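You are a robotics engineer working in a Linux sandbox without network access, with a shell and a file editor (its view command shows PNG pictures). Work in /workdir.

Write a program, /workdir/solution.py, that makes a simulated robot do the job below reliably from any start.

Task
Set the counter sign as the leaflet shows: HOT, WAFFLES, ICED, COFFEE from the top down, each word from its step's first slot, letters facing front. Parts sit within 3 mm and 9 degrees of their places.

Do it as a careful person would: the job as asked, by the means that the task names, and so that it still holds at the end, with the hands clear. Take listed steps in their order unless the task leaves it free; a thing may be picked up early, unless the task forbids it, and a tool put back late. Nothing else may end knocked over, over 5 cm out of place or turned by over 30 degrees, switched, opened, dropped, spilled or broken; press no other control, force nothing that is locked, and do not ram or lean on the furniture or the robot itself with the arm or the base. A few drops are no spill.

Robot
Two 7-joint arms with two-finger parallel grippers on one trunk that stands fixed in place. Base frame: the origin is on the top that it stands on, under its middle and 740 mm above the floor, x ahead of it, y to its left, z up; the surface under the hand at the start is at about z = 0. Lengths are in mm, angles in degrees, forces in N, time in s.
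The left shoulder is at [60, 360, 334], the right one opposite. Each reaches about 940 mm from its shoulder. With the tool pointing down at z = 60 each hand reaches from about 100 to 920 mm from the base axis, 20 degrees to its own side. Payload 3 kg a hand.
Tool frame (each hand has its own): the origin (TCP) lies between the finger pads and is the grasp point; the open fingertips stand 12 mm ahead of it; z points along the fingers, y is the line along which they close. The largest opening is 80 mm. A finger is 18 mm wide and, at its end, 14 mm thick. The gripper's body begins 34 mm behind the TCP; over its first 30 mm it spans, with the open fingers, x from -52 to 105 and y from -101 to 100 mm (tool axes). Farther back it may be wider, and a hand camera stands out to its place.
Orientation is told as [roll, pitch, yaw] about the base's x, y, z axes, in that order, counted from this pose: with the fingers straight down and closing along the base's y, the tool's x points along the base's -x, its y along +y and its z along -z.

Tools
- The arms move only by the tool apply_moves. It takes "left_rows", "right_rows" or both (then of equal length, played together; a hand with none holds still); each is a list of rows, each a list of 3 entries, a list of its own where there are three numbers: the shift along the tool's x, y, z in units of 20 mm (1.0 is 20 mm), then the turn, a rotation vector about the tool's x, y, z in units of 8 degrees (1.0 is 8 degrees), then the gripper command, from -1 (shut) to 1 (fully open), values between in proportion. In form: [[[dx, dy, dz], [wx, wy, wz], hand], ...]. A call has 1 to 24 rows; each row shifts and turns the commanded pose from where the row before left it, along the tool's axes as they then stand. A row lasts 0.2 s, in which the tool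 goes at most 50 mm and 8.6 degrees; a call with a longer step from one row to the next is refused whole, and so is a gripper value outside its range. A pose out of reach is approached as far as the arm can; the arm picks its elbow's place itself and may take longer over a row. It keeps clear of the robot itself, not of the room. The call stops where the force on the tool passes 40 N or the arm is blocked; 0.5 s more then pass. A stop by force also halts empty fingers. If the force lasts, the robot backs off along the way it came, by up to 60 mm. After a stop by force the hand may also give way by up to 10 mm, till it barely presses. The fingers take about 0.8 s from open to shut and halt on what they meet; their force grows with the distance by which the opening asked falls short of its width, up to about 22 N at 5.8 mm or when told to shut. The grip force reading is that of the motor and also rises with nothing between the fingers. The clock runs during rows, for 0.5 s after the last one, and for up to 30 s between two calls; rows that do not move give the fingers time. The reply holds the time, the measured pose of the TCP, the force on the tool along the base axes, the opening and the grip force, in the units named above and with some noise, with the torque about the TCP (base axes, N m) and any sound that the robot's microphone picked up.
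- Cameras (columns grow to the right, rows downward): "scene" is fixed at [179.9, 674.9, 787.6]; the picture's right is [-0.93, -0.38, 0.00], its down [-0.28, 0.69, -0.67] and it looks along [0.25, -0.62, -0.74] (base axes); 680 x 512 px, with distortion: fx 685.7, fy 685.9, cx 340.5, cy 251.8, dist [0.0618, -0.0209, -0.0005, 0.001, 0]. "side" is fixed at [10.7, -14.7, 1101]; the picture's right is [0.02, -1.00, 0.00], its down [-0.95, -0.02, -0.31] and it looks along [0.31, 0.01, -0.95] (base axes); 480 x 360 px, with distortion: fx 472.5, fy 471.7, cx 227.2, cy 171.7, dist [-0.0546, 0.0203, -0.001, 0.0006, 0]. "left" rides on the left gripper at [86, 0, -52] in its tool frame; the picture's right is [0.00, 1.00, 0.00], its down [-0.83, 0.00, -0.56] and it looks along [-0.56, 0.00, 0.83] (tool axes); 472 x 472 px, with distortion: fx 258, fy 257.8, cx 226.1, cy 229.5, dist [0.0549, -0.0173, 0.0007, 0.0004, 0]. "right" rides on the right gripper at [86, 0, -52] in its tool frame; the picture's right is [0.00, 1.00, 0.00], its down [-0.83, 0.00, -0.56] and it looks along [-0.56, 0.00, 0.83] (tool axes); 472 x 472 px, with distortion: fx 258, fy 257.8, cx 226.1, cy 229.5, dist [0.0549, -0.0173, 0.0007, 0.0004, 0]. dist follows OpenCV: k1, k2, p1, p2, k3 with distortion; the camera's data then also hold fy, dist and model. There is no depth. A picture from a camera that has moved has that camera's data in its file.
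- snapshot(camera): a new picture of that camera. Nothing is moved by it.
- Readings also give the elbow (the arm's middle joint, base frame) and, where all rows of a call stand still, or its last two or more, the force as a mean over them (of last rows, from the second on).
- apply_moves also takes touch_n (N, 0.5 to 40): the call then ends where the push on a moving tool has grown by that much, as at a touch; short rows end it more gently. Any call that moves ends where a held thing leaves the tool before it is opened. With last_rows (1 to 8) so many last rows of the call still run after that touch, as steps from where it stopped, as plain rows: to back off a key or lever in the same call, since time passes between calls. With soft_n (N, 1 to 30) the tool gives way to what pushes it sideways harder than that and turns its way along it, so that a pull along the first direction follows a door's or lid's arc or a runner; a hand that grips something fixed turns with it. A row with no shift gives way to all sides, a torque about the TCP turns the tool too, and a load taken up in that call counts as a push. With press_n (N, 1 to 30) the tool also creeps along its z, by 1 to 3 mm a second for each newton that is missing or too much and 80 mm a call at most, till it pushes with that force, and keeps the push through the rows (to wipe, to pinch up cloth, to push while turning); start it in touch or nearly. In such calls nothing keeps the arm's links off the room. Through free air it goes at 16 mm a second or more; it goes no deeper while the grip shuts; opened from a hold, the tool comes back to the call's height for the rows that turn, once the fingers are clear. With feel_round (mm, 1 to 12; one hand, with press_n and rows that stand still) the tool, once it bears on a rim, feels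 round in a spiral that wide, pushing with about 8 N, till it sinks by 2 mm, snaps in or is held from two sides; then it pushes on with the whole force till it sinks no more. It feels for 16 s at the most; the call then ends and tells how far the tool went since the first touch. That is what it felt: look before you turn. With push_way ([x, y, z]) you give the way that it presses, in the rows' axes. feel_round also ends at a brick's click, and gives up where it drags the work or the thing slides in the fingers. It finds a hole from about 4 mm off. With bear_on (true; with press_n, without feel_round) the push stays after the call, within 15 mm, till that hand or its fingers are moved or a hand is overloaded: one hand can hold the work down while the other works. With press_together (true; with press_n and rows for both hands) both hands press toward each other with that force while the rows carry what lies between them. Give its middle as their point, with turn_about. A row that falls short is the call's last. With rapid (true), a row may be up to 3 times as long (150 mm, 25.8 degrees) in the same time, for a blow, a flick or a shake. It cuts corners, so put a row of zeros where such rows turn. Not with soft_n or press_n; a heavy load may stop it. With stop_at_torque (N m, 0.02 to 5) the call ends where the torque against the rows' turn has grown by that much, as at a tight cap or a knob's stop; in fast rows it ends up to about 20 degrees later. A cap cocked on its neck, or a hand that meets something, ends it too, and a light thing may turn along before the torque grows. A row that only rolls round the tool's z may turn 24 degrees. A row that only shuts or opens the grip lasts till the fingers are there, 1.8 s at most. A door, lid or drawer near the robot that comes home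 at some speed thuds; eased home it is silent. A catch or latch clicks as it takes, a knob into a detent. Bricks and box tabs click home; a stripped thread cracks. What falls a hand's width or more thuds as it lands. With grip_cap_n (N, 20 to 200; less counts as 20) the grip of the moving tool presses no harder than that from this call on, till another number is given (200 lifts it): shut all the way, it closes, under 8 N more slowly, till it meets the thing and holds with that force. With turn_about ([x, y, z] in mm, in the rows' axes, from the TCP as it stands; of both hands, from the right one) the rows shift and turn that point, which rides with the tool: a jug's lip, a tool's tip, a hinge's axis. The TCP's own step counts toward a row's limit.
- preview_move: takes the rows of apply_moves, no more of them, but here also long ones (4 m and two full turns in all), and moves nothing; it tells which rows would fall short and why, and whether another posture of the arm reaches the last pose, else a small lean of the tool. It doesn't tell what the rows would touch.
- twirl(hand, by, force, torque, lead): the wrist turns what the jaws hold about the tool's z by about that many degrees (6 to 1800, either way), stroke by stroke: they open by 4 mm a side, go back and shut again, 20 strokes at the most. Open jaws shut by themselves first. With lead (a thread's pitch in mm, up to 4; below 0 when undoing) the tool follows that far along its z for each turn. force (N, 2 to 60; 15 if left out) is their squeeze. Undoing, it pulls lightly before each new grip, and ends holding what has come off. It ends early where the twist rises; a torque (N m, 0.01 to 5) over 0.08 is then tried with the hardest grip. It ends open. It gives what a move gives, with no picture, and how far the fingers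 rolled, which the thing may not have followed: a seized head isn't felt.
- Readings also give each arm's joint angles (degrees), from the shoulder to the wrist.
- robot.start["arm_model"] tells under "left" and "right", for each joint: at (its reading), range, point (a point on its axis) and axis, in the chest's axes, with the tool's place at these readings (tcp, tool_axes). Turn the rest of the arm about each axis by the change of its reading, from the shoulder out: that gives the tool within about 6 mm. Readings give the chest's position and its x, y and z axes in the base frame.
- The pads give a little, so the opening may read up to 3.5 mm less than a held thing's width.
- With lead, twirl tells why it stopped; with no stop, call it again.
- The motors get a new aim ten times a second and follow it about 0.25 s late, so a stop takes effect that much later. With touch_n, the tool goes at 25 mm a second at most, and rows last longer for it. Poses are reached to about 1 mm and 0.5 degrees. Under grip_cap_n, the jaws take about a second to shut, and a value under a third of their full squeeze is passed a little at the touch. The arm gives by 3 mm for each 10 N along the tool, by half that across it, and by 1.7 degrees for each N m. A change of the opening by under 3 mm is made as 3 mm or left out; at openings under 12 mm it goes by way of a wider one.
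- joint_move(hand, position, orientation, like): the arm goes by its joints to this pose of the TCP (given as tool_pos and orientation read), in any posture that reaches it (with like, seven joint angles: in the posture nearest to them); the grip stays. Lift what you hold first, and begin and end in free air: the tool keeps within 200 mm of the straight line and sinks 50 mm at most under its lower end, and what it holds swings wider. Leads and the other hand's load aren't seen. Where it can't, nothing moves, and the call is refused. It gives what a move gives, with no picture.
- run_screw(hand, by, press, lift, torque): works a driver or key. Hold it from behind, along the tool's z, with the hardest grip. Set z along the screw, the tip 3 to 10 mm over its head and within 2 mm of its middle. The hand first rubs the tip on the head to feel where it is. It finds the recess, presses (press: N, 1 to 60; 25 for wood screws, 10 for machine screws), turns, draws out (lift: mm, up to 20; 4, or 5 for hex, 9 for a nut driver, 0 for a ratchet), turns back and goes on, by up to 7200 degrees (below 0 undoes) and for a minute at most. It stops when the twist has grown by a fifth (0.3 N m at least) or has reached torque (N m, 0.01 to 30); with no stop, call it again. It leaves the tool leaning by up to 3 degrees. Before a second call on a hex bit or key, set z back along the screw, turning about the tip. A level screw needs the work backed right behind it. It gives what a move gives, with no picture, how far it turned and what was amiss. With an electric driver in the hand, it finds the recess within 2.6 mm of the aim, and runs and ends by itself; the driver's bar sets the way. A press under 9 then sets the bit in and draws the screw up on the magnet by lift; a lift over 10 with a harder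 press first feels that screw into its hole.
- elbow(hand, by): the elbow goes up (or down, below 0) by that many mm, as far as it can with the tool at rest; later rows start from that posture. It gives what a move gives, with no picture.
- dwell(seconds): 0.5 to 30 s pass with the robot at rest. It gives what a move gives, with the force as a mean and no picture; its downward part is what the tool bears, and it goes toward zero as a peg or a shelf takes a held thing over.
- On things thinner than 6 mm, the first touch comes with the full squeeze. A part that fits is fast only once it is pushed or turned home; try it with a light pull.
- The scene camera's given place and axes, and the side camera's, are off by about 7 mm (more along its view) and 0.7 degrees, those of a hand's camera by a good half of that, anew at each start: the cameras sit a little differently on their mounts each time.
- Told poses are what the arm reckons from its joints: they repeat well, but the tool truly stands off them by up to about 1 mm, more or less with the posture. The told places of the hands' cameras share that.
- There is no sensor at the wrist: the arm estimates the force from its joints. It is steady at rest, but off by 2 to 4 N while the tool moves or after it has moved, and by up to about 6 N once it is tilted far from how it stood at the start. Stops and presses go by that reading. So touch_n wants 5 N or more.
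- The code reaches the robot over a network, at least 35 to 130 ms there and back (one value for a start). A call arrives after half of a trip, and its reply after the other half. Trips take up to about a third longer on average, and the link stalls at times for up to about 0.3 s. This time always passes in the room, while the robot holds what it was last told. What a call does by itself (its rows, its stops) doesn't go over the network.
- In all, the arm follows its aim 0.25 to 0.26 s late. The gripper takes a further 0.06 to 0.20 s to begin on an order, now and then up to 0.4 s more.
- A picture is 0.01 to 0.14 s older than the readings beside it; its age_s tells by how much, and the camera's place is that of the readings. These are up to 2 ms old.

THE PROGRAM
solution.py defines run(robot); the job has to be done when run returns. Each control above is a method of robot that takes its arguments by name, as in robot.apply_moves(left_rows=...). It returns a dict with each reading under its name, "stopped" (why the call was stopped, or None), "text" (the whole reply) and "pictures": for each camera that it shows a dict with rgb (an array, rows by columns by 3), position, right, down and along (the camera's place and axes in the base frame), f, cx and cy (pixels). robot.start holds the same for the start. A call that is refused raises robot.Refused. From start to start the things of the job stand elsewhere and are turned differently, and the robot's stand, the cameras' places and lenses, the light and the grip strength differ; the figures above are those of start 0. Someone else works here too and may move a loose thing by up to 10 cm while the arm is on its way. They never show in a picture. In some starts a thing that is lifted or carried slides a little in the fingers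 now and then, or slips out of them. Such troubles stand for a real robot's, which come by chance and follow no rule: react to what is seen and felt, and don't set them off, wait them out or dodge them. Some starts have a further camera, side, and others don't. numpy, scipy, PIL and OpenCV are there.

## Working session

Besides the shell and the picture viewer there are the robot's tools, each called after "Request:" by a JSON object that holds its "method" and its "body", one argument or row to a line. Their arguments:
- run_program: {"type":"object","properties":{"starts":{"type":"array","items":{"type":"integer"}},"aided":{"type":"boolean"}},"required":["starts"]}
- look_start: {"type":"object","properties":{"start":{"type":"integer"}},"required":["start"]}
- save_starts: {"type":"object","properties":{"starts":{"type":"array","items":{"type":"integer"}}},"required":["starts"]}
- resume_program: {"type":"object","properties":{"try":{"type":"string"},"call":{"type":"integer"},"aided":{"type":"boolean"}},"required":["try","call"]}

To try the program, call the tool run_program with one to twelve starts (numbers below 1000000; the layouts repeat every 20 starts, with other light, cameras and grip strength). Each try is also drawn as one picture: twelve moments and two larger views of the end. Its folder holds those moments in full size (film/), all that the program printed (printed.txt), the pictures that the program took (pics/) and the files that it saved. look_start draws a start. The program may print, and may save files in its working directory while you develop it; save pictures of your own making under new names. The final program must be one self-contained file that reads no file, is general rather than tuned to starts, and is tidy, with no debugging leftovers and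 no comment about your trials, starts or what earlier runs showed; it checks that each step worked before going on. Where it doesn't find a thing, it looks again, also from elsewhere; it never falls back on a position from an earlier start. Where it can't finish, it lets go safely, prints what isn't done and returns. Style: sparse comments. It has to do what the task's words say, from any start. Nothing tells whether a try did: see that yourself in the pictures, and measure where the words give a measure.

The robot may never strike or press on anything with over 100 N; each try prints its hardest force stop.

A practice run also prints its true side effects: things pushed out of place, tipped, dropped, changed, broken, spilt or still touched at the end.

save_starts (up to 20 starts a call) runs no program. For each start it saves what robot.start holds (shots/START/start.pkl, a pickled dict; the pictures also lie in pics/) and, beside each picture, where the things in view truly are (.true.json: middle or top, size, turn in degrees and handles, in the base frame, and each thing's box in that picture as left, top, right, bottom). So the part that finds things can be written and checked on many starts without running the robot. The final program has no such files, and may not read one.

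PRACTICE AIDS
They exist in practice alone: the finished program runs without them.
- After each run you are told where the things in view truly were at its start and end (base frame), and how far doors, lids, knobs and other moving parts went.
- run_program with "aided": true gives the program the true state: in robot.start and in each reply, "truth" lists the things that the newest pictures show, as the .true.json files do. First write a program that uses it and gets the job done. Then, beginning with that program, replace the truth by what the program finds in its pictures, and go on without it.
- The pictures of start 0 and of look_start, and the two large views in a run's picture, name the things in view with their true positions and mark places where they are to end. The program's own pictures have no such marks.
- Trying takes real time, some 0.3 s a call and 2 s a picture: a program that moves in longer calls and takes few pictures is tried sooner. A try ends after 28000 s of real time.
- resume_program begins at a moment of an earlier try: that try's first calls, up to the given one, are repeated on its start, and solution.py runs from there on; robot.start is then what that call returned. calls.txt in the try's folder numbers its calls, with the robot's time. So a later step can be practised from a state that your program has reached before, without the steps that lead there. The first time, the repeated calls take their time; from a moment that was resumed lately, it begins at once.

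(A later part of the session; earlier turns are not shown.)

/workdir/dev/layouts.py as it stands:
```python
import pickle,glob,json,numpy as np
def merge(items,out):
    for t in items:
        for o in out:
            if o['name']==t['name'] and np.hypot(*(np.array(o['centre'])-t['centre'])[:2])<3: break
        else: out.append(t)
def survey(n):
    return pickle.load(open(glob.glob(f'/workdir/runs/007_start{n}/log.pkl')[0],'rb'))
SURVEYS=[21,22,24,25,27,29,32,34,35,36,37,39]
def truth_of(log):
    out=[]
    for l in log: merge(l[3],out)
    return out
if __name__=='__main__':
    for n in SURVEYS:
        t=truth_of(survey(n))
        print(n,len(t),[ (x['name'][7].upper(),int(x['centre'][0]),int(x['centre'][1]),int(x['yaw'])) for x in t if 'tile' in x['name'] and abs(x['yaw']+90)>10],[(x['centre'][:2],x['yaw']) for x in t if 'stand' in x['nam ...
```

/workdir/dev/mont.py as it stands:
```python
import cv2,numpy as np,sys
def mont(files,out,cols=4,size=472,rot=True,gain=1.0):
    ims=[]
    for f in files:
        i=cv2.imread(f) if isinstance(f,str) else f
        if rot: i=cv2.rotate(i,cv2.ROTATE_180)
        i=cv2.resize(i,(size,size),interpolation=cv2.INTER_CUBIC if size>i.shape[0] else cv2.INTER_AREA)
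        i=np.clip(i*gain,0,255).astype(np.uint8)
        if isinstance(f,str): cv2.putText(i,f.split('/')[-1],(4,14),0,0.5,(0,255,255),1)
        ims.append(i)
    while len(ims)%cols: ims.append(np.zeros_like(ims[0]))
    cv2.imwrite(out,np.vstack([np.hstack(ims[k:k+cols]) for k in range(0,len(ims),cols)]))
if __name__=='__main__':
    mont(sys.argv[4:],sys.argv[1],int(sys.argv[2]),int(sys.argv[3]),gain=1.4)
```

```bash
cd /workdir; cat src/70_job.py; cat src/90_debug.py
```

```text
# ---------------------------------------------------------------- the job

class Job:
    def __init__(self, robot):
        readings = dict(robot.start)
        self.arms = [Arm(robot, hand, readings) for hand in HANDS]
        self.scene = Scene()
        self.proofs = Counter()  # how often each finished word has been read back
        self.proved = set()
        self.pushes = 0
        self.scans = []  # places still to be searched for missing tiles

    # ------------------------------------------------------------ getting about

    def park(self, arm):
        if arm.busy:
            self.hover(arm, tool_pose((500, 330 * arm.side, 540)), alone=False)
            arm.busy = False

    def hover(self, arm, goal, opening=None, alone=True):
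        """Takes the hand to the goal, or as far down toward it as is safe without a look."""
        for other in self.arms if alone else ():
            if other is not arm:
                self.park(other)
        points = arm.points(opening or 0)
        way = (route(self.scene, arm, arm.aim, goal, points)
               or route(self.scene, arm, arm.aim, goal, points, slack=6.0))
        if way is None:
            raise Trouble(f"the {arm.hand} arm has no way to {goal[:3, 3].round()}")
        arm.busy = True
        if distance(arm.aim, way[0]) > 1:
            arm.move(way[0], step=20)
        for hop in way[1]:
            self.feel_hold(arm)
            arm.swing(*hop)
        end, changed = lifted(goal, points, self.scene.safe_height()), False
        if opening and not arm.held:
            changed, arm.opening = abs(opening - arm.gap) > 3, opening
        if changed or distance(arm.aim, end) > 6:
            arm.move(end, step=20)

    def descend(self, arm, goal, step=10.0):
        if distance(arm.aim, goal) > 3:
            arm.move(goal, step, touch_n=12)

    def retreat(self, arm):
        goal = lifted(arm.aim, arm.points(), self.scene.safe_height() + 4)
        if distance(arm.aim, goal) > 1:
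            arm.play(sweep(arm.aim, goal, step=15))

    def look(self, arm):
        """Takes a picture, and checks in it the held tile and what else it shows."""
        self.feel_hold(arm)
        view = arm.look()
        if arm.held:
            self.see_hold(arm, view)
            view.blinds.append((view.tool @ inverse(arm.hold), TILE_HALF + 1))
        if self.scene.room and not self.scene.stand_lost:
            self.scene.review(view)
        return view

    def check_scene(self, arm):
        """Takes a picture, and gives up the step in hand if it shows that something has moved."""
        known, view = len(self.scene.loose), self.look(arm)
        if self.scene.stand_lost or len(self.scene.loose) < known:
            raise Trouble("something has been moved")
        return view

    def look_first(self, options):
        """A picture from the first of these arms and poses that has a way there, or None."""
        for arm, tool in options:
            try:
                self.hover(arm, tool, 80.0)
                self.descend(arm, lifted(tool, arm.points(), 0 if self.scene.room else 200))
                return self.look(arm)
            except Trouble as trouble:
                dbg('  no look', trouble)  #DBG
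                self.retreat(arm)
        return None

    def look_down(self, place, reach, earlier):
        arms = [arm for arm in self.arms if arm.held] or self.arms
        return self.look_first(overhead_views(self.scene, arms, place, reach, [view.eye for view in earlier]))

    # ------------------------------------------------------------ the first look round

    def survey(self):
        scene = self.scene
        for arm in self.arms:
            self.park(arm)
        pairs = []
        for arm in self.arms:
            self.calibrate(arm)
            pairs.append(self.survey_side(arm))
        scene.measure_room()
        for arm, views in zip(self.arms, pairs):
            scene.add_standing(views, scene.trays[arm.hand][:2, 3])
        self.plan_scans()
        dbg('missing', scene.missing())  #DBG

    def calibrate(self, arm):
        """Finds the stand, and with it how the camera sits on the hand."""
        for x, y in ((400, 20), (430, 170), (430, -130), (500, 60)):
            first = self.look_first([(arm, tool_pose((x, y * arm.side, 330), -20 * arm.side, 25))])
            if first is None:
                continue
            arm.mount = mount_from_pads(first)
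            stand, views = find_stand(first, (x - 50, y * arm.side))[0], [first]
            for yaw in (-90, -160):
                tools = []
                for turn, out, pitch in itertools.product((0, 20, 40), (0, 50), (20, 5)):
                    tool = tool_pose((0, 0, 0), (yaw + turn) * arm.side, pitch)
                    eye = stand[:3, 3] + (out, 0, 350) + tool[:3, 0] * (50, 50, 0)
                    tools.append((arm, shifted(tool, eye - tool[:3, :3] @ arm.mount[:3, 3])))
                views += filter(None, [self.look_first(tools)])
            fit = fit_stand(stand, views, reaches=(6, 4, 2.5, 1.5), calibrate=True)
            dbg('calib', arm.hand, len(views), fit.share, fit.frame[:3, 3], yaw_of(fit.frame), fit.step[6:])  #DBG
            if fit.share > 0.8 and len(views) > 1:
                arm.mount = arm.mount @ fit.mount
                self.scene.stand = levelled(fit.frame)
                return
        raise Trouble("the stand was not found")

    def survey_side(self, arm):
        """Finds the tray on this arm's side, and the leaflet if it stands there."""
        scene = self.scene
        for x, y in ((420, 260), (380, 220), (440, 300)):
            views = [self.look_first([(arm, tool_pose((x, (y + out) * arm.side, 330), 0, 25))]) for out in (0, 60)]
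            tray = find_tray(views, (350, (y + 30) * arm.side)) if all(views) else None
            if tray is not None:
                scene.trays[arm.hand] = tray
                points = raised_points(*views)
                leaflet = find_leaflet(points[(Boxes(stand_boxes(scene.stand)).clearance(points) > 15)
                                              & (scene.floor(points) * (points[:, 2] < 70) == 0)])
                dbg('tray', tray[:2, 3], yaw_of(tray), leaflet and (leaflet[0][:3, 2], carry(leaflet[0], (0, -165, 27))))  #DBG
                scene.leaflets += [leaflet] if leaflet else []
                return views
        raise Trouble(f"no tray was found on the {arm.hand}")

    # ------------------------------------------------------------ looking again

    def plan_scans(self):
        front, right, left = self.scene.room
        self.scans = [(tray[:3, 3], 280) for tray in self.scene.trays.values()]
        self.scans += [((x, y), 330) for x in (260, front - 150) for y in np.linspace(right + 170, left - 170, 4)]

    def refind_stand(self):
        scene, views = self.scene, []
        for shift in (0, 0, 120, -120):
            view = self.look_down(scene.stand[:3, 3] + (0, shift, 80), 330, views)
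            if view is None:
                continue
            views.append(view)
            for stand in [scene.stand] + find_stand(view, scene.stand[:2, 3], scene.seated, 270)[:3]:
                fit = fit_stand(stand, views[-2:], scene.seated, reaches=(6, 4, 2.5, 1.5))
                dbg('  refind', fit.frame[:3, 3], yaw_of(fit.frame), fit.count, fit.share)  #DBG
                if fit.share > 0.75 and fit.count > 25:
                    scene.stand, scene.stand_lost = levelled(fit.frame), False
                    return
        raise Trouble("the stand was not found again")

    def search(self, place, reach):
        """Looks over the table round this place for tiles that are not accounted for."""
        dbg('SEARCH', place, reach)  #DBG
        place, views = np.array([*place[:2], 0.0]), []
        place[2] = self.scene.floor(place + lattice((-30, 30), (-30, 30), [0])).max() + 15
        for _ in range(3):
            views += filter(None, [self.look_down(place, reach, views)])
        if len(views) > 1 and not self.scene.stand_lost:
            self.scene.add_fallen(views, place[:2], 0.7 * reach)

    def read_more(self):
        """Takes one more picture of the fronts of unread tiles. Tells whether there was one."""
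        faces = []
        for tile in self.scene.unread():
            odds = np.exp(tile.scores - tile.scores.max()).sum(axis=0)
            for side in (0, 2):
                face = tile.frame @ FLIPS[side]
                chance = odds[side:side + 2].sum() / odds.sum()
                if chance > 0.05 and face[2, 1] < 0.7 and len(tile.read_from) < 6:
                    faces.append((chance * (1.5 + face[0, 1]) / (1 + len(tile.read_from)), face, tile))
        faces.sort(key=lambda entry: -entry[0])
        for index, (_, _, tile) in enumerate(faces):
            order = [faces[index]] + faces[:index] + faces[index + 1:]
            weights = np.array([entry[0] for entry in order])
            weights[0] *= 2
            view = self.look_first(reading_views(self.scene, self.arms, [entry[1] for entry in order],
                                                 weights, tile.read_from))
            if view:
                dbg('read', tile.frame[:3, 3], view.tool[:3, 3], heading(view.tool))  #DBG
                tile.read_from.append(view.eye)
                self.scene.read_letters(view)
                return True
        return False

    def proofread(self, step):
        """Reads a finished word back from the front and gives up the slots that are wrong."""
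        scene, keys = self.scene, [(step, slot) for slot in range(len(WORDS[step]))]
        faces = [scene.seat(*key) for key in keys]
        faces.insert(0, faces.pop(len(faces) // 2))
        self.proofs[step] += 1
        view = self.look_first(reading_views(scene, self.arms, faces, np.ones(len(faces)), []))
        if scene.stand_lost:
            return
        for key in keys if view and self.proofs[step] < 3 else ():
            scene.check_seat(view, key, read=True)
        if all(key in scene.seated for key in keys):
            self.proved.add(step)

    # ------------------------------------------------------------ handling a tile

    def feel_hold(self, arm):
        if arm.held:
            frame = arm.tool @ inverse(arm.hold)
            if arm.gap < arm.grip.width / 2:
                arm.held.frame = shifted(frame, (arm.held.frame - frame)[:3, 3] / 2)
                self.let_go(arm, 40)
                raise Trouble("a tile has slipped out")
            arm.held.frame = frame

    def see_hold(self, arm, view):
        """Follows the held tile where it has slid in the fingers."""
        frame, things, best = view.tool @ inverse(arm.hold), self.scene.things(), (-np.inf, None)
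        for slide in (0, 1, 2, 3, 4, 5.5, 7):
            guess = shifted(frame, -UP * slide)
            fit = Fit(guess, [tile_sight(view, guess, things)], (0.4, 1, 0.4, 2, 3, 2), (2.5, 1.5), axes=frame[:3, :3])
            best = max(best, (fit.support - 0.04 * slide - 0.1 * (slide > 0), fit), key=lambda entry: entry[0])
        fit = best[1]
        dbg('  in hand', carry(inverse(frame), fit.frame[:3, 3]), fit.step[3:6], fit.count, '%.2f' % fit.share, arm.gap)  #DBG
        arm.hold_known = fit.share > 0.5 or len(fit.agree) < 5
        if fit.share > 0.5:
            arm.hold = inverse(fit.frame) @ view.tool

    def let_go(self, arm, opening, frame=None):
        """Opens the fingers on a tile that now rests in this pose, or else somewhere below."""
        tile, arm.held = arm.held, None
        if frame is None:
            self.scene.lose(tile)
        else:
            tile.frame, tile.askew, tile.read_from = frame, False, []
            self.scene.loose.append(tile)
        arm.set_opening(opening)

    def aim_at(self, arm, tile, reaches):
        """Corrects a tile's place from a picture."""
        scene, view = self.scene, self.check_scene(arm)
        fit = scene.refit(tile, view, 4, reaches)
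        dbg('  refit', fit.step[:6], fit.count, '%.2f' % fit.share)  #DBG
        if len(fit.agree) >= 5:
            if fit.share < 0.55:
                scene.lose(tile)
                raise Trouble("a tile is not where it was")
            tile.frame = fit.frame

    def pick(self, tile, grip):
        arm, scene = grip.arm, self.scene
        room = next((room for room in (AMPLE, ROOMY) if grip.fits(scene, tile, tile.frame, room)[0]), TIGHT)
        self.hover(arm, shifted(tile.frame @ grip.hold, UP * 70), grip.width + room[0])
        self.aim_at(arm, tile, (6, 3, 1.5))
        self.descend(arm, shifted(tile.frame @ grip.hold, UP * 22))
        self.aim_at(arm, tile, (4, 2))
        arm.move(shifted(tile.frame @ grip.hold, UP * 19))
        if arm.play(sweep(arm.aim, tile.frame @ grip.hold, step=5), touch_n=10):
            if distance(arm.tool, tile.frame @ grip.hold) > 5:
                raise Trouble("the fingers met something on their way down")
            arm.rise(1)
        arm.set_opening(0)
        dbg('  gap', arm.gap, (inverse(tile.frame) @ arm.tool - grip.hold)[:3, 3])  #DBG
        if not -3.5 < arm.gap - grip.width < 1.5:
            scene.lose(tile)
            arm.set_opening(max(grip.width, arm.gap) + room[0])
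            raise Trouble("the fingers did not close on the tile")
        scene.loose.remove(tile)
        off = (inverse(tile.frame) @ arm.tool - grip.hold)[:3, 3]
        closing = grip.hold[:3, 1]
        arm.held, arm.grip, arm.hold = tile, grip, shifted(grip.hold, off - closing * (off @ closing))

    def insert(self, arm, key):
        scene, views = self.scene, []

        def over(height):
            return shifted(arm.placing(scene.seat(*key)), UP * height)

        self.hover(arm, over(50))
        for height in (22, 13):
            views.append(self.look(arm))
            fit = fit_stand(scene.stand, views, scene.seated)
            dbg('  stand', fit.step[[0, 1, 2, 5]], fit.count, '%.2f' % fit.share, fit.error[:3])  #DBG
            if scene.stand_lost or fit.share < 0.5:
                scene.stand_lost = True
                raise Trouble("the stand is not where it was")
            if not arm.hold_known:
                raise Trouble("the tile sits askew in the fingers")
            scene.stand = levelled(fit.frame)
            self.descend(arm, over(height), step=10 if height > 20 else 5)
        stopped = arm.play(sweep(arm.aim, over(0.5), step=3), touch_n=14)
        dbg('  down', (inverse(over(0)) @ arm.tool)[:3, 3], arm.read('ft_force'), stopped and 'STOPPED')  #DBG
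        if (arm.tool - over(0))[2, 3] > 2.5:
            arm.move(over(11.5))
            stopped = arm.play([arm.aim] * 3, press_n=6, feel_round=3)
            dbg('  FEEL', (inverse(over(0)) @ arm.tool)[:3, 3], arm.read('ft_force'), stopped)  #DBG
        self.feel_hold(arm)
        if (arm.tool - over(0))[2, 3] > 4.5:
            raise Trouble("the tile does not go into its slot")
        scene.seated[key], arm.held = arm.held, None
        arm.set_opening(arm.grip.width + TIGHT[0])
        arm.rise(25)
        scene.check_seat(arm.look(), key)

    def put_down(self, arm, rest):
        self.hover(arm, shifted(arm.placing(rest), UP * 60))
        self.check_scene(arm)
        goal = arm.placing(rest)
        stopped = (arm.play(sweep(arm.aim, shifted(goal, UP * 8), step=10), touch_n=10)
                   or arm.play(sweep(arm.aim, shifted(goal, -UP), step=2), touch_n=6))
        dbg('  put', (arm.tool - goal)[:3, 3], arm.read('ft_force'), stopped and 'STOPPED')  #DBG
        self.feel_hold(arm)
        above = (arm.tool - goal)[2, 3]
        if above > 20:
            raise Trouble("something is in the way of the tile")
        landed = shifted(rest, (arm.tool - goal)[:3, 3] * (1, 1, 0)) if above < 4 and arm.hold_known else None
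        self.let_go(arm, arm.grip.width + 10, landed)
        arm.rise(40)

    def set_aside(self, arm):
        """Puts a tile that is still in the fingers on any free spot."""
        self.feel_hold(arm)
        scene, tile = self.scene, arm.held
        for side in (UP, np.array(arm.grip.key[1:4])):
            moves = itertools.islice(transfers(scene, tile, [arm.grip], side), tile.failures["aside"], None)
            for _, rest in moves:
                if route(scene, arm, arm.aim, arm.placing(rest), arm.points()):
                    tile.failures["aside"] += 1
                    return self.put_down(arm, rest)
        tile.failures["aside"] = 0
        raise Trouble("there is no place for the tile in the fingers")

    def carry_out(self, tile, grip, target, key=None):
        dbg('MOVE', tile.letter, tile.frame[:3, 3], '%.0f' % yaw_of(tile.frame), grip.key, key or target[:3, 3])  #DBG
        tile.moves += 1
        try:
            self.pick(tile, grip)
            if key:
                self.insert(grip.arm, key)
            else:
                self.put_down(grip.arm, target)
        except Trouble:
            tile.failures[grip.key] += not self.scene.stand_lost
            raise

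    def fill(self, key):
        """Moves a tile one stage toward this slot. Tells whether there was a way to."""
        scene, seat = self.scene, self.scene.seat(*key)
        seating = seating_grips(scene, self.arms, seat)
        if not seating:
            return self.shift_any(scene.loose_near([seat], 130), 3) or self.push_stand(key[0])
        tiles = [tile for tile in scene.loose if tile.letter == WORDS[key[0]][key[1]]]
        moves = [(tile, *move) for tile in tiles if (move := choose_move(scene, self.arms, tile, seating, seat))]
        if moves:
            tile, grip, target = min(moves, key=lambda move: (
                move[2] is not seat, -move[0].moves,
                np.linalg.norm(move[1].arm.kinematics.shoulder - move[0].frame[:3, 3])))
            self.carry_out(tile, grip, target, key if target is seat else None)
            return True
        return self.shift_any(scene.loose_near([tile.frame for tile in tiles], 130), 1)

    def shift_any(self, tiles, limit):
        """Moves one of these tiles to an open place, or stands it up. Tells whether one was."""
        for tile in sorted(tiles, key=lambda tile: tile.moves):
            move = tile.moves < limit and choose_move(self.scene, self.arms, tile, seating_grips(self.scene, self.arms))
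            if move:
                self.carry_out(tile, *move)
                return True
        return False

    def push_stand(self, step):
        """Eases the stand back where it has come too close to the robot. Tells whether it did."""
        plan = self.pushes < 3 and plan_push(self.scene, self.arms, self.scene.open_slots(step))
        if plan:
            arm, tool, way = plan
            dbg('PUSH', arm.hand, tool[:3, 3], way)  #DBG
            self.pushes += 1
            self.hover(arm, tool, 80.0)
            self.check_scene(arm)
            self.descend(arm, tool)
            back, self.scene.stand_lost = self.scene.stand[:3, 1], True
            arm.play(sweep(arm.aim, shifted(tool, back * (way + 10)), step=3), touch_n=32)
            dbg('  pushed', arm.tool[:3, 3], arm.read('ft_force'))  #DBG
            arm.move(shifted(arm.aim, -4 * back))
            self.retreat(arm)
        return bool(plan)

    # ------------------------------------------------------------ the whole

    def advance(self):
        """Does the next thing that is to be done. Tells whether there was one."""
        scene = self.scene
        if scene.stand_lost:
            self.refind_stand()
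        for tile in scene.lost:
            if tile.searches < 2:
                tile.searches += 1
                self.search(tile.frame[:3, 3], (280, 400)[tile.searches - 1])
                return True
        for arm in self.arms:
            if arm.held:
                self.set_aside(arm)
                return True
        if scene.missing() and self.scans:
            self.search(*self.scans.pop(0))
            return True
        if not scene.missing():
            self.plan_scans()
        if (self.shift_any(list(filter(scene.on_stand, scene.loose)), 7)
                or self.read_more() or self.shift_any(scene.unread(), 5)):
            return True
        for step in range(len(WORDS)):
            open_keys = scene.open_slots(step)
            if not open_keys and step not in self.proved:
                self.proofread(step)
                return True
            if any(self.fill(key) for key in open_keys):
                return True
        return False

    def attempt(self, action, *arguments):
        """Returns what the action returns; after trouble, lifts the hands clear and returns None."""
        try:
            return action(*arguments)
        except Trouble as trouble:
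            print(f"Trouble: {trouble}.")
            dbg('TROUBLE', trouble)  #DBG
        for arm in self.arms:
            with contextlib.suppress(Trouble):
                self.retreat(arm)
        return None

    def run(self):
        troubles = 0
        self.attempt(self.survey)
        for _ in range(300 if self.scene.room else 0):
            busy = self.attempt(self.advance)
            troubles += busy is None
            if busy is False or troubles > 40:
                break
        for arm in self.arms:
            for _ in range(3):
                if arm.held:
                    self.attempt(self.set_aside, arm)
            self.attempt(self.park, arm)
        for step, word in enumerate(WORDS):
            left = [word[slot] for _, slot in self.scene.open_slots(step)]
            print(f"Not done: {word} lacks {', '.join(left)}." if left else f"{word} is set.")


def run(robot):
    Job(robot).run()


import time, traceback, pickle
np.set_printoptions(precision=2, suppress=True, linewidth=200)
_out, _views, _state = [], [], {'t': 0, 'calls': 0}
import builtins
_print = builtins.print
def print(*a):
    if 'Not done' in a[0]: _print(*a)
def dbg(*a):
    _out.append('%6.1f ' % _state['t'] + ' '.join(str(np.round(x, 2)) if isinstance(x, float) else str(x) for x in a))
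def dbg_view(arm, view, picture):
    job = _state['job']
    p = {k: v for k, v in picture.items() if k != 'rgb'}
    p['jpg'] = cv2.imencode('.png', picture['rgb'], [cv2.IMWRITE_PNG_COMPRESSION, 1])[1]
    _views.append(dict(picture=p, tool=view.tool, gap=view.gap, mount=arm.mount, hand=arm.hand, hold=arm.hold if arm.held else None,
        stand=job.scene.stand, seated={k: t.letter for k, t in job.scene.seated.items()}, loose=[(t.frame, t.letter) for t in job.scene.loose], trays=dict(job.scene.trays), leaflets=list(job.scene.leaflets), t=_state['t'], truth=_state.get('truth')))
    view.index = len(_views) - 1
    dbg('  [view %d]' % view.index)
def dbg_move(arm, goal, stopped, kind):
    reply = arm.readings
    _state['t'] = reply['time']
    if stopped: dbg('  STOP', kind, stopped[:100])
    for line in reply['text'].split('\n'):
        if 'sound' in line or 'heard' in line: dbg('  SOUND', line)
    e = arm.kinematics.solve(arm.tool[None])[3][0]
    if np.linalg.norm(e - arm.read('elbow')) > 45: dbg('  ELBOW', kind, e, arm.read('elbow'))
    dbg('    mv', kind, arm.hand[0], goal[:3, 3].round(), (arm.tool - goal)[:3, 3], 'gap', arm.gap)
class _Spy:
    def __init__(s, robot): s._r = robot
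    def __getattr__(s, n):
        f = getattr(s._r, n)
        if n in ('start', 'Refused'): return f
        def g(**k):
            r = f(**k); _state['calls'] += 1
            if n == 'snapshot': _state['truth'] = r.get('truth')
            return r
        return g
def run(robot):
    t0, c0 = time.time(), time.process_time()
    try:
        _state['job'] = Job(_Spy(robot))
        _state['job'].run()
    except Exception:
        dbg('EXC', traceback.format_exc())
        _print('EXC', traceback.format_exc().split('\n')[-2])
    s = _state['job'].scene
    dbg('END seated', len(s.seated), 'calls', _state['calls'], 'real %.0f cpu %.0f' % (time.time() - t0, time.process_time() - c0))
    _print(_out[-1], 'sounds', sum('SOUND' in l for l in _out), 'troubles', sum('TROUBLE' in l for l in _out), 'feel', sum('FEEL' in l for l in _out))
    open('out.txt', 'w').write('\n'.join(_out) + '\n')
    pickle.dump(_views, open('views.pkl', 'wb'))
```

```bash
cd /workdir; cat src/40_arm.py src/45_arm.py src/38_room.py src/30_tiles.py
```

```text
# ---------------------------------------------------------------- arms

def twists(chain):
    """The angle about each inner axis of a chain from the axis before it to the one after it."""
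    before, axis, after = chain[..., :-2, :], chain[..., 1:-1, :], chain[..., 2:, :]
    return np.degrees(np.arctan2((np.cross(before, after) * axis).sum(-1), (before * after).sum(-1)))


class Kinematics:
    """One arm with its elbow upright over the line from shoulder to wrist, clear of any wall."""

    def __init__(self, start, hand):
        model, chest = start["arm_model"][hand], np.array(start["chest position"])
        self.points, self.axes = np.array(model["point"]) + chest, unit(np.array(model["axis"]))
        self.tool = pose(np.array(model["tcp"]) + chest, np.array(model["tool_axes"]).T)
        self.at, self.ranges = np.array(model["at"]), np.array(model["range"])
        self.shoulder, elbow, wrist = self.points[[1, 3, 4]]
        self.upper, self.fore = np.linalg.norm([elbow - self.shoulder, wrist - elbow], axis=1)
        self.upper_bend = np.arccos(abs(unit(elbow - self.shoulder) @ self.axes[2]))
        self.fore_bend = np.arccos(abs(unit(wrist - elbow) @ self.axes[4]))
        x, y, z = carry(inverse(self.tool), wrist)
        self.length, self.offset = -z, np.hypot(x, y)
        chain = np.array([(0, 1, 0), *self.axes, self.tool[:3, 1]])
        self.zero = self.at - twists(chain)
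        self.signs = np.sign((self._posture(self.tool[None])[0][0] * chain).sum(axis=1))[:, None]

    def forward(self, angles):
        frame = np.eye(4)
        for point, axis, angle in zip(self.points, self.axes, angles - self.at):
            frame = frame @ pose(point, axis * angle) @ pose(-point)
        return frame @ self.tool

    def solve(self, tools, slack=0.0):
        """For each tool pose: whether it is reached at ease, the angles, the wrist and the elbow."""
        chain, wrist, elbow, solved = self._posture(tools)
        low, high = self.ranges.T
        middle = (low + high) / 2
        angles = middle + wrap(self.zero + twists(chain * self.signs) - middle)
        line = wrist - self.shoulder
        flange = tools[:, :3, 3] - 200 * tools[:, :3, 2]
        degrees = [np.minimum(angles - low, high - angles).min(axis=1) - 1.5, 85 - np.abs(angles[:, 4])]
        lengths = [700 - np.linalg.norm(line, axis=1), spread(line) - 170,
                   spread(np.linspace(elbow, wrist, 5)).min(axis=0) - 125,  # from the camera mast
                   spread(flange - self.shoulder * (1, -1, 1)) - 203,  # from the other arm
                   abs(self.shoulder[1]) + 50 - np.abs(elbow[:, 1])]
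        easy = solved & (np.min(degrees, axis=0) > -slack / 5) & (np.min(lengths, axis=0) > -slack)
        return easy, angles, wrist, elbow

    def _posture(self, tools):
        """Searches the turn of the last joint at which the wrist's hinge is square to the forearm."""
        step, rows = np.radians(6.0), np.arange(len(tools))
        rolls = step * np.arange(-30, 31)[None]
        (_, normal, _, _, forearm, hinge, _), _, _ = self._links(tools[:, None], rolls)
        skew, twist = (forearm * hinge).sum(-1), -(hinge * normal).sum(-1)
        cost = np.where(skew[:, :-1] * skew[:, 1:] <= 0, twist[:, :-1], np.inf)
        best = cost.argmin(axis=1)
        a, b = skew[rows, best], skew[rows, best + 1]
        roll = rolls[0, best] + step * np.clip(a / np.where(a == b, 1, a - b), 0, 1)
        axes, wrist, elbow = self._links(tools, roll)
        chain = np.stack(np.broadcast_arrays(np.array([0, 1, 0]), *axes, tools[:, :3, 1]), axis=1)
        return chain, wrist, elbow, np.isfinite(cost[rows, best])

    def _links(self, tools, roll):
        x, y, z, tcp = (tools[..., :3, i] for i in range(4))
        out = -np.cos(roll)[..., None] * x + np.sin(roll)[..., None] * y
        wrist = tcp - self.length * z - self.offset * out
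        span = np.linalg.norm(wrist - self.shoulder, axis=-1, keepdims=True)
        along = (wrist - self.shoulder) / span
        normal = unit(np.cross(UP, along))
        rise = np.cross(along, normal)
        lift, dip = (np.arccos(np.clip((span ** 2 + a ** 2 - b ** 2) / (2 * span * a), -1, 1))
                     for a, b in ((self.upper, self.fore), (self.fore, self.upper)))
        to_elbow, upper_arm, forearm = (np.cos(angle) * along + np.sin(angle) * rise for angle in
                                        (lift, lift + self.upper_bend, -dip - self.fore_bend))
        axes = UP, normal, upper_arm, normal, forearm, np.cross(out, z), z
        return axes, wrist, self.shoulder + self.upper * to_elbow


def hand_points(gap):
    """Points on the outside of the fingers, the hand and its camera, in the tool's axes."""
    fingers = [lattice(np.linspace(-half, half, 4),
                       side * (gap / 2 + np.array([1, thickness / 2, thickness])), [z])
               for side in (-1, 1)
               for z, thickness, half in ((FINGERTIP, 13.5, 8), (2.4, 13.5, 9),
                                          (-7.6, 16.2, 10), (-22, 26, 10.5))]
    along = np.linspace(-101, 101, 16)
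    body = [lattice((-17, -6, 6, 17), along, [-34.5]), lattice((-24, 24), along, (-48, -100)),
            lattice((-17, 17), (-101, 101), (-74, -150)),
            lattice((-52, -38), (-15, 0, 15), (-46, -65, -83))]
    camera = [lattice([x], (-20, -7, 7, 20), [z])
              for x, z in ((76, -61), (85, -54), (94, -47), (104, -58), (114, -70), (55, -80))]
    angles, z = lattice(np.radians(np.arange(0, 360, 45)), (-110, -160, -210)).T
    wrist = [np.c_[50 * np.cos(angles), 50 * np.sin(angles), z]]
    return np.concatenate(fingers + body + camera + wrist)


def with_tile(hold, width):
    """The points of a hand that holds a tile."""
    corners = lattice((-1, 0, 1), (-1, 1), (-1, 0, 1)) * TILE_HALF
    return np.concatenate([hand_points(width), carry(inverse(hold), corners)])


def sweep(start, goal, step=35.0):
    """Poses a row apart on the straight way from start to goal."""
    change = np.r_[(goal - start)[:3, 3], turn_between(start, goal)]
    rows = max(np.linalg.norm(change[:3]) / step, np.linalg.norm(change[3:]) / 7.5, 1)
    return np.array([nudged(start, part * change)
                     for part in np.linspace(0, 1, int(np.ceil(rows)) + 1)[1:]])


def heading(tool):
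    return float(np.degrees(np.arctan2(-tool[0, 1], tool[1, 1])))


class Arm:
    """Moves one arm and takes the pictures of its hand."""

    def __init__(self, robot, hand, readings):
        self.robot, self.hand, self.readings = robot, hand, readings
        self.kinematics = Kinematics(robot.start, hand)
        self.side = 1 if hand == "left" else -1
        self.gate = tool_pose((450, 0, 270), -45 * self.side)  # in free air before the robot
        self.lens = robot.start["pictures"][hand]
        self.told_mount = self.mount = inverse(self.tool) @ told_frame(self.lens)
        self.aim, self.opening = self.tool, 80.0  # as last commanded
        self.busy = True  # not out of the other arm's way
        self.held = self.grip = None  # the tile in the fingers, and the grip as it was planned
        self.hold = None  # the tool's pose on that tile, as last seen
        self.hold_known = True

    def read(self, name):
        return self.readings[f"{self.hand}_{name}"]

    @property
    def tool(self):
        roll, pitch, yaw = self.read("orientation")
        return tool_pose(self.read("tool_pos"), yaw, pitch, roll)

    @property
    def gap(self):
        return self.read("finger_gap")

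    def points(self, opening=0.0):
        if self.held:
            return with_tile(self.hold, self.grip.width)
        return hand_points(max(self.gap, opening))

    def placing(self, target):
        """The tool pose that brings the lower end of the held tile to where it is in the target."""
        tool, foot = target @ self.grip.hold, -target[2, :3] * TILE_HALF
        return shifted(tool, carry(target, foot) - carry(tool @ inverse(self.hold), foot))

    def look(self):
        picture = self.robot.snapshot(camera=self.hand)["pictures"][self.hand]
        turn = told_frame(picture)[:3, :3] @ self.told_mount[:3, :3].T
        view = View(picture, pose(self.read("tool_pos"), turn), self.gap, self.mount)
        dbg_view(self, view, picture)  #DBG
        return view

    def command(self, name, **arguments):
        try:
            reply = getattr(self.robot, name)(**arguments)
        except self.robot.Refused as refusal:
            raise Trouble(f"a move of the {self.hand} arm was refused: {refusal}") from None
        self.readings.update(reply)
        return reply["stopped"]

    def rows(self, poses):
        steps = [inverse(a) @ b for a, b in zip([self.aim, *poses], poses)]
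        return [[(step[:3, 3] / 20).tolist(), (turn_between(np.eye(4), step) / 8).tolist(),
                 self.opening / 40 - 1] for step in steps]

    def play(self, poses, **options):
        """Goes through these poses and returns why it was stopped, if it was."""
        for first in range(0, len(poses), 24):
            part = poses[first:first + 24]
            stopped = self.command("apply_moves", **{f"{self.hand}_rows": self.rows(part)}, **options)
            dbg_move(self, part[-1], stopped, 'rows')  #DBG
            if stopped or "press_n" in options or distance(self.tool, part[-1]) > 5:
                self.aim = self.tool
                return stopped or "it did not arrive"
            # The robot keeps its own aim; single readings scatter round it.
            miss = np.r_[(self.tool - part[-1])[:3, 3], turn_between(part[-1], self.tool)]
            self.aim = nudged(part[-1], miss * 0.25)
        return None

    def follow(self, poses, **options):
        stopped = self.play(poses, **options)
        if stopped:
            raise Trouble(f"the {self.hand} arm was stopped: {stopped}")

    def move(self, goal, step=35.0, **options):
        self.follow(sweep(self.aim, goal, step), **options)

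    def rise(self, by):
        self.move(shifted(self.aim, UP * by), step=15)

    def swing(self, way, angles):
        """Goes along these poses by the joints, so that the elbow stays up, and ends at these angles."""
        goal = way[-1]
        turn = Rotation.from_matrix(goal[:3, :3] @ tool_pose((0, 0, 0))[:3, :3])
        try:
            stopped = self.command("joint_move", hand=self.hand, position=goal[:3, 3].tolist(),
                                   orientation=turn.as_euler("xyz", degrees=True).tolist(),
                                   like=angles.tolist())
        except Trouble:  # rows may go closer to the robot itself
            dbg('  ROWS instead')  #DBG
            self.follow(np.concatenate([sweep(a, b) for a, b in zip([self.aim, *way], way)]))
            return
        dbg_move(self, goal, stopped, 'joint')  #DBG
        if stopped or distance(self.tool, goal) > 5:
            self.aim = self.tool
            raise Trouble(f"the {self.hand} arm was stopped: {stopped or 'it did not arrive'}")
        self.aim = goal

    def set_opening(self, opening):
        self.opening = float(np.clip(opening, 0, 80))
        self.follow([self.aim])


# ---------------------------------------------------------------- trays and leaflet

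def find_tray(views, middle, half=300.0, step=3.0):
    """The pose of a grey-green tray near this place, or None."""
    total = count = 0
    for view in views:
        smooth = cv2.blur(view.rgb, (5, 5)) + 3
        hue, valid = view.plan(np.log(smooth[..., 0] / smooth[..., 1]), middle, half, 8.0, step)
        total = total + valid * np.sign(np.percentile(hue[valid], 8) + 0.06 - hue)
        count = count + valid
    green = (total / np.maximum(count, 1)).T.astype(np.float32)
    size = len(green)
    inner = tuple(int(2 * side / step) // 2 * 2 + 1 for side in TRAY_HALF)
    best = (0.4, None)
    for yaw in np.arange(-90.0, 90.0, 1.5):
        turn = cv2.getRotationMatrix2D(((size - 1) / 2,) * 2, yaw, 1)
        turned = cv2.warpAffine(green, turn, (size, size))
        inside, with_ring = (cv2.boxFilter(turned, -1, tuple(np.add(inner, ring)), normalize=False,
                                           borderType=cv2.BORDER_CONSTANT) for ring in (0, 8))
        score = (2 * inside - with_ring) / np.prod(inner)
        if score.max() > best[0]:
            row, column = np.unravel_index(score.argmax(), score.shape)
            offset = (np.array([column, row]) - (size - 1) / 2) * step
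            best = (score.max(), level_pose((*middle, 0), yaw) @ pose((*offset, 0)))
    return best[1]


def tray_boxes(tray):
    x, y = TRAY_HALF
    parts = [((0, 0, 0), (x, y, TRAY_FLOOR))]
    for side in (-1, 1):
        parts += [((side * (x - 2), 0, 0), (5, y, TRAY_RIM)), ((0, side * (y - 2), 0), (x, 5, TRAY_RIM))]
    return [(tray @ pose(place), np.array(half, float)) for place, half in parts]


FIXTURES = [(pose((0, 0, -50)), np.array([2000.0, 2000.0, 50.0])),  # the table
            (pose((0, 0, 35)), np.array([55.0, 55.0, 35.0])),  # the robot's camera mast
            (pose((-30, 0, 55)), np.array([105.0, 35.0, 55.0])),
            (pose((-50, 0, 450), (0, -8, 0)), np.array([35.0, 35.0, 400.0]))]


def raised_points(first, second):
    """Points in space from two pictures taken side by side."""
    images = [np.clip(128 * view.grey / (cv2.blur(view.grey, (41, 41)) + 4), 0, 255).astype(np.uint8)
              for view in (first, second)]
    free = 255 - cv2.dilate(first.blind_mask(), np.ones((25, 25)))
    corners = cv2.goodFeaturesToTrack(cv2.blur(images[0], (3, 3)), 900, 0.03, 5, mask=free)
    if corners is None:
        return np.zeros((0, 3))
    rays = first.rays(corners)
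    guess = second.project(first.eye + 330 * rays).astype(np.float32).reshape(-1, 1, 2)
    ends, found, _ = cv2.calcOpticalFlowPyrLK(*images, corners, guess, winSize=(15, 15), maxLevel=2,
                                              flags=cv2.OPTFLOW_USE_INITIAL_FLOW)
    others, base = second.rays(ends), second.eye - first.eye
    across = np.cross(rays, others)
    depth = (np.cross(base, others) * across).sum(axis=1) / np.maximum((across ** 2).sum(axis=1), 1e-9)
    points = first.eye + depth[:, None] * rays
    good = ((found.ravel() > 0) & (np.linalg.norm(second.project(points) - ends[:, 0], axis=1) < 0.7)
            & first.frames(corners[:, 0], 10) & second.shows(points) & (depth > 130) & (depth < 700))
    return points[good & (points[:, 2] > 20)]


def find_leaflet(points):
    """The steep, printed sheet among these points as a box, or None."""
    if len(points) < 40:
        return None
    picks = points[np.random.default_rng(0).integers(len(points), size=(600, 3))]
    normals = unit(np.cross(picks[:, 1] - picks[:, 0], picks[:, 2] - picks[:, 0]))
    close = np.abs(normals @ points.T - (normals * picks[:, 0]).sum(axis=1)[:, None]) < 4
    close &= ((np.abs(normals[:, 2]) < 0.75) & (np.linalg.norm(normals, axis=1) > 0.5))[:, None]
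    inside = close[close.sum(axis=1).argmax()]
    if inside.sum() < 40:
        return None
    for _ in range(3):
        middle = points[inside].mean(axis=0)
        normal = np.linalg.svd(points[inside] - middle, full_matrices=False)[2][2]
        inside = np.abs((points - middle) @ normal) < 4
    normal *= np.sign(normal[2])
    across = unit(np.cross(UP, normal))
    slope = np.cross(normal, across)
    middle += across * np.percentile((points[inside] - middle) @ across, (2, 98)).mean()
    middle += slope * (LEAFLET_HALF[1] - 20 - middle[2] / slope[2])
    half = np.array(LEAFLET_HALF)
    return pose(middle - normal * (half[2] - 3), np.column_stack([across, slope, normal])), half


# ---------------------------------------------------------------- finding tiles

def upper_side(frame):
    """The normal of the tile's face that looks up most, in the tile's own axes."""
    axis = np.abs(frame[2, :3]).argmax()
    return np.eye(3)[axis] * np.sign(frame[2, axis])


def lying_axes(side):
    """Level axes in the frame of a tile that rests with this side up, and its halves along them."""
    x = np.eye(3)[1 if side[0] else 0]
    turn = np.column_stack([x, np.cross(side, x), side])
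    return pose(turn=turn), np.abs(turn.T) @ TILE_HALF


def resting_pose(spot, side, yaw):
    axes, half = lying_axes(side)
    return level_pose(spot + UP * half[2], yaw) @ inverse(axes)


def tile_edges():
    """The twelve edges of a tile in pieces, and the normals of the two faces that meet in each."""
    axes, middle = np.diag(TILE_HALF - (0.1, 0.1, TILE_CHAMFER / 2)), UP * TILE_CHAMFER / 2
    edges, faces = [], []
    for k in range(3):
        pieces = int(TILE_HALF[k] // 5.2) + 1
        for a, b in itertools.product((-axes[k - 1], axes[k - 1]), (-axes[k - 2], axes[k - 2])):
            for part in (np.arange(pieces) + 0.5) / pieces * 1.7 - 0.85:
                edges.append((middle + a + b + part * axes[k], axes[k] * 0.85 / pieces, np.zeros(3)))
                faces.append((unit(a), unit(b)))
    return np.array(edges), np.array(faces)


TILE_EDGES, TILE_FACES = tile_edges()


def tile_sight(view, frame, solids, lit_top=False):
    """The edges of a tile that this view should show; lit_top takes only those of a bright top."""
    eye = carry(inverse(frame), view.eye)
    facing = (TILE_FACES * unit(eye - TILE_EDGES[:, :1])).sum(axis=2)
    upward = TILE_FACES @ frame[2, :3]
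    rows, first = np.arange(len(facing)), facing.argmax(axis=1)
    of_top = upward.max(axis=1) > 0.8
    first = np.where(of_top, upward.argmax(axis=1), first)
    edges = TILE_EDGES.copy()
    edges[:, 2] = -TILE_FACES[rows, 1 - first]
    plain = (facing.max(axis=1) > 0.25) & (of_top | (np.abs(facing).min(axis=1) > 0.06))
    keep = plain & visible_edges(view, frame, edges, solids)
    keep &= carry(frame, edges[:, 0])[:, 2] > TRAY_FLOOR + 4
    if lit_top:
        keep &= of_top
    return Sight(view, view.grey if lit_top else view.rgb, edges[keep], signed=lit_top)


def find_tops(view, shade, middle, half, height, sides=(26, 14), least=0.1):
    """Places and yaws of bright rectangles of that size which lie level at that height."""
    image, valid = view.plan(np.log(shade + 8), middle, half, height, 1.0)
    image, size = image.T.copy(), len(image)
    best, yaws = np.full(image.shape, -1, np.float32), np.zeros(image.shape)
    for yaw in np.arange(0.0, 180.0, 7.5):
        turn = cv2.getRotationMatrix2D(((size - 1) / 2,) * 2, yaw, 1)
        turned = cv2.warpAffine(image, turn, (size, size), borderMode=cv2.BORDER_REPLICATE)
        contrasts = []
        for axis, length, width in ((0, sides[0], sides[1]), (1, sides[1], sides[0])):
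            band = cv2.blur(turned, (length - 3, 3)[::1 - 2 * axis])
            contrasts += [np.roll(band, side * (width // 2 - 2), axis)
                          - np.roll(band, side * (width // 2 + 2), axis) for side in (-1, 1)]
        score = np.min(contrasts, axis=0) + 0.1 * np.minimum(np.mean(contrasts, axis=0), 0.6)
        score = cv2.warpAffine(score, turn, (size, size), flags=cv2.WARP_INVERSE_MAP)
        yaws[score > best] = yaw
        best = np.maximum(best, score)
    best *= cv2.erode(valid.T.astype(np.uint8), np.ones((13, 13)))
    rows, columns = np.nonzero((best > least) & (best == cv2.dilate(best, np.ones((17, 17)))))
    order = np.argsort(-best[rows, columns])
    return [(np.array([middle[0] - half + c, middle[1] - half + r, height]), yaws[r, c], best[r, c])
            for r, c in zip(rows[order], columns[order])]
```

```bash
cd /workdir; cat dev/lib.py dev/t_fall.py dev/t_plan.py; cat exp/e22.py; ls runs | tail -20; cat lg
```

```text
import glob,sys,pickle,time
sys.path.insert(0,'/workdir/dev')
for f in sorted(glob.glob('/workdir/src/[0-8]*.py')):
    exec(compile(open(f).read(),f,'exec'))
from layouts import *
from mont import mont
np.set_printoptions(precision=2,suppress=True,linewidth=170)
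NOM=pose((86.5,0,-52.1),Rotation.from_euler('xyz',[-34.2,0,90],degrees=True).as_matrix())
def view_of(l,mount=NOM):
    h,tag,r,truth,pic=l
    tool=pose(r[h+'_tool_pos'],told_frame(pic)[:3,:3]@NOM[:3,:3].T)
    v=View(pic,tool,r[h+'_finger_gap'],mount); v.hand=h; v.tag=tag
    return v
def canvas(v,k=2,gain=None):
    im=v.rgb[...,::-1]; im=255*np.clip(im/np.percentile(im,99.5),0,1)**.8
    return cv2.resize(im,None,fx=k,fy=k,interpolation=cv2.INTER_CUBIC).clip(0,255).astype(np.uint8).copy()
def draw_box(im,v,frame,half,col=(0,255,0),k=2):
    c=lattice(*[(-1,1)]*3); p=((v.project(carry(frame,c*half))+.5)*k-.5)
    for i in range(8):
        for j in range(i):
            if np.abs(c[i]-c[j]).sum()==2: cv2.line(im,tuple((p[i]*16).astype(int)),tuple((p[j]*16).astype(int)),col,1,cv2.LINE_AA,4)
def draw_edges(im,v,edges,col=(0,255,0),k=2):
    a=(v.project(edges[:,0]-edges[:,1])+.5)*k-.5;b=(v.project(edges[:,0]+edges[:,1])+.5)*k-.5
    for p,q in zip(a,b): cv2.line(im,tuple((p*16).astype(int)),tuple((q*16).astype(int)),col,1,cv2.LINE_AA,4)
def dbg(*a): print(*a)
def load(run):
    import os
    d=sorted(glob.glob(f'/workdir/runs/{run}*'))[-1]
    return pickle.load(open(d+'/views.pkl','rb'))
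def vw(e,mount=None):
    p=dict(e['picture']); p['rgb']=cv2.imdecode(p['jpg'],1)
    return View(p,e['tool'],e['gap'],e['mount'] if mount is None else mount)
def scene_of(e):
    s=Scene(); s.stand=e['stand']; s.trays=e['trays']; s.leaflets=e['leaflets']; s.seated={}
    for k,l in e['seated'].items(): s.seated[k]=Tile(s.seat(*k)); s.seated[k].letter=l
    for f,l in e['loose']:
        t=Tile(f); t.letter=l; s.loose.append(t)
    if s.trays: s.measure_room()
    return s
def show(run,idx,cols=3,size=620,boxes=True):
    L=load(run); ims=[]
    for i in idx:
        e=L[i]; v=vw(e); im=canvas(v,2)
        if boxes:
            for f,l in e['loose']:
                if v.frames(v.project(f[:3,3])): draw_box(im,v,f,TILE_HALF)
            if e['hold'] is not None: draw_box(im,v,v.tool@inverse(e['hold']),TILE_HALF,(255,255,0))
        im=cv2.rotate(im,cv2.ROTATE_180); cv2.putText(im,str(i),(8,30),0,1,(0,0,255),2); ims.append(im)
    mont(ims,'/workdir/view/a.png',min(cols,len(ims)),size,rot=False)
from lib import *
import sys
def groups(run):
    L=load(run); out=[]; cur=[]
    txt=open(sorted(glob.glob(f'/workdir/runs/{run}*'))[-1]+'/out.txt').read().split('\n')
    place=None
    for l in txt:
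        if 'DROP' in l or 'FINAL' in l or '  gap' in l[:13]:
            if place is not None and cur: out.append((place,cur[:3]))
            cur=[]; place=np.array(l.split('[')[1].strip(']').split(),float) if 'DROP' in l else None
        elif '[view' in l and place is not None:
            i=int(l.split('view')[1].strip(' ]'))
            if L[i]['gap']>70: cur.append(i)
    return L,out
def test(run,verbose=True):
    L,G=groups(run); stats=Counter(); rep=[]
    for place,idx in G:
        e=L[idx[-1]]; s=scene_of(e); views=[vw(L[i]) for i in idx]
        n0=len(s.loose); s.missing=lambda:5; t0=time.time()
        s.add_fallen(views,place[:2],200.)
        dt=time.time()-t0; found=s.loose[n0:]
        T={}
        for i in idx:
            for t in L[i]['truth']:
                if 'tile' in t['name']: T[tuple(t['centre'])]=t
        want=[t for t in T.values() if np.abs(np.array(t['centre'][:2])-place[:2]).max()<170 and all(np.linalg.norm(k.frame[:3,3]-t['centre'])>4 for k in s.loose[:n0])]
        line=[]; used=set()
        for t in want:
            d=[np.linalg.norm(k.frame[:3,3]-t['centre']) for k in found]
            if d and min(d)<8:
                k=found[int(np.argmin(d))]; used.add(id(k)); tilt=np.degrees(np.arccos(abs(k.frame[2,2])))
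                tt=t.get('tilt',0); tt=min(tt,180-tt)
                good=min(d)<3 and abs(tilt-tt)<6; stats['ok' if good else 'rough']+=1
                if not good: line.append('rough %s d%.1f tilt %.0f/%d'%(t['centre'],min(d),tilt,tt))
            else:
                stats['miss']+=1; line.append('MISS %s t%s'%(t['centre'],t.get('tilt')))
        for k in found:
            if id(k) not in used and not any(np.linalg.norm(k.frame[:3,3]-t['centre'])<8 for t in T.values()): stats['extra']+=1; line.append('extra %s'%k.frame[:3,3].round())
        if line: rep.append('%s %s %s %.1fs '%(run[-2:],idx,place[:2].round(),dt)+'; '.join(line))
    return stats,rep
if __name__=='__main__':
    import multiprocessing as mp
    dbg=lambda *a:None
    import lib; lib.dbg=dbg
    with mp.Pool(6) as p: R=p.map(test,[f'023_start{s}' for s in (60,61,64,68,70,71)])
    for st,rep in R:
        for l in rep: print(l)
    print(sum((r[0] for r in R),Counter()))
from lib import *
import json,sys
class R:
    def __init__(s,start): s.start=start
def world(n):
    start=pickle.load(open(f'/workdir/shots/{n}/start.pkl','rb')); T=[]
    for f in glob.glob(f'/workdir/shots/{n}/pics/*.true.json'):
        j=json.load(open(f)); merge(j['things'] if isinstance(j,dict) else j,T)
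    s=Scene(); rd=dict(start); arms=[Arm(R(start),h,rd) for h in HANDS]
    for t in T:
        if 'stand' in t['name']: s.stand=level_pose((*t['centre'][:2],0),t['yaw'])
        elif 'tile' in t['name']:
            k=Tile(level_pose(t['centre'],t['yaw'])); k.letter=t['name'][7].upper(); s.loose.append(k)
    for side,h in zip((1,-1),HANDS):
        P=np.array([t.frame[:3,3] for t in s.loose if (t.frame[1,3]-s.stand[1,3])*side>0])
        s.trays[h]=level_pose((*(P.min(0)+P.max(0))[:2]/2,0),0)
    s.measure_room()
    return s,arms
if __name__=='__main__':
  for n in range(20):
    s,arms=world(n); out=[]; t0=time.time()
    for t in s.loose:
        step,slot=[(i,w.index(t.letter)) for i,w in enumerate(WORDS) if t.letter in w][0]
        seat=s.seat(step,slot); p=choose_move(s,arms,t,seating_grips(s,arms,seat),seat)
        if p is None: out.append('NONE%s'%t.frame[:2,3].round())
        elif p[1] is not seat:
            g=p[0]; lean=np.degrees(np.arccos(-g.hold[2,2]))
            out.append('%s%s%d/%d'%(t.frame[:2,3].astype(int),g.arm.hand[0],g.width,round(lean)))
    print(n,len(s.loose),'%.1fs'%(time.time()-t0),' '.join(out))

def experiment(self):
    self.survey()
    while self.read_more(): pass
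    scene = self.scene
    rng = np.random.default_rng(int(scene.stand[0, 3] * 100))
    for n in range(9):
        tiles = [t for t in scene.loose if t.letter and t.letter in 'CFIDWAL' and t.moves == 0]
        rng.shuffle(tiles)
        for tile in tiles:
            grips = [g for g in seating_grips(scene, sorted(self.arms, key=lambda a: -a.side * tile.frame[1, 3])) if g.fits(scene, tile, tile.frame, ROOMY)[0]]
            if grips: break
        else: break
        grip = grips[0]; arm = grip.arm; tile.moves += 1
        def go():
            self.pick(tile, grip)
            kind = n % 4
            if kind == 0:
                arm.rise(rng.uniform(15, 110))
            else:
                part = (0, rng.uniform(.15, .5), rng.uniform(.5, .8), rng.uniform(.8, 1))[kind]
                seat = scene.seat(rng.integers(4), rng.integers(6))
                goal = arm.aim.copy(); goal[:2, 3] += part * (seat - arm.aim)[:2, 3]
                self.hover(arm, goal)
            dbg('DROP', tile.letter, arm.aim[:3, 3])
            arm.opening = 30
            away = unit(scene.stand[:3, 3] - arm.aim[:3, 3]) * (1, 1, 0) * (40 if kind in (1, 2) else 0)
            arm.play([shifted(arm.aim, away * k) for k in (.5, 1, 1.5)])
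            self.let_go(arm, 40)
            views = []
            for _ in range(3):
                views += filter(None, [self.look_down(np.array([*tile.frame[:2, 3], 20]), 280, views)])
                scene.stand_lost = False
        self.attempt(go)
        if arm.held: self.let_go(arm, 40)
    dbg('FINAL')
    for place in [scene.stand[:3, 3]] + [t[:3, 3] for t in scene.trays.values()]:
        views = []
        for _ in range(3):
            views += filter(None, [self.look_down(np.array([*place[:2], 20]), 330, views)])
Job.run = experiment
018_start47
018_start48
018_start49
019_start45
019_start47
019_start53
019_start54
019_start56
019_start62
020_start47
021_start47
021_start54
022_start47
022_start54
023_start60
023_start61
023_start64
023_start68
023_start70
023_start71
#!/bin/bash
# lg run_start [pattern]
grep -E "${2:-TROUBLE|STOP|LOST|SEARCH|SOUND|PREVIEW|FEEL|EXC|END|missing}" /workdir/runs/$1*/out.txt | sed "s/np.float64//g" | cut -c1-${3:-200}
```

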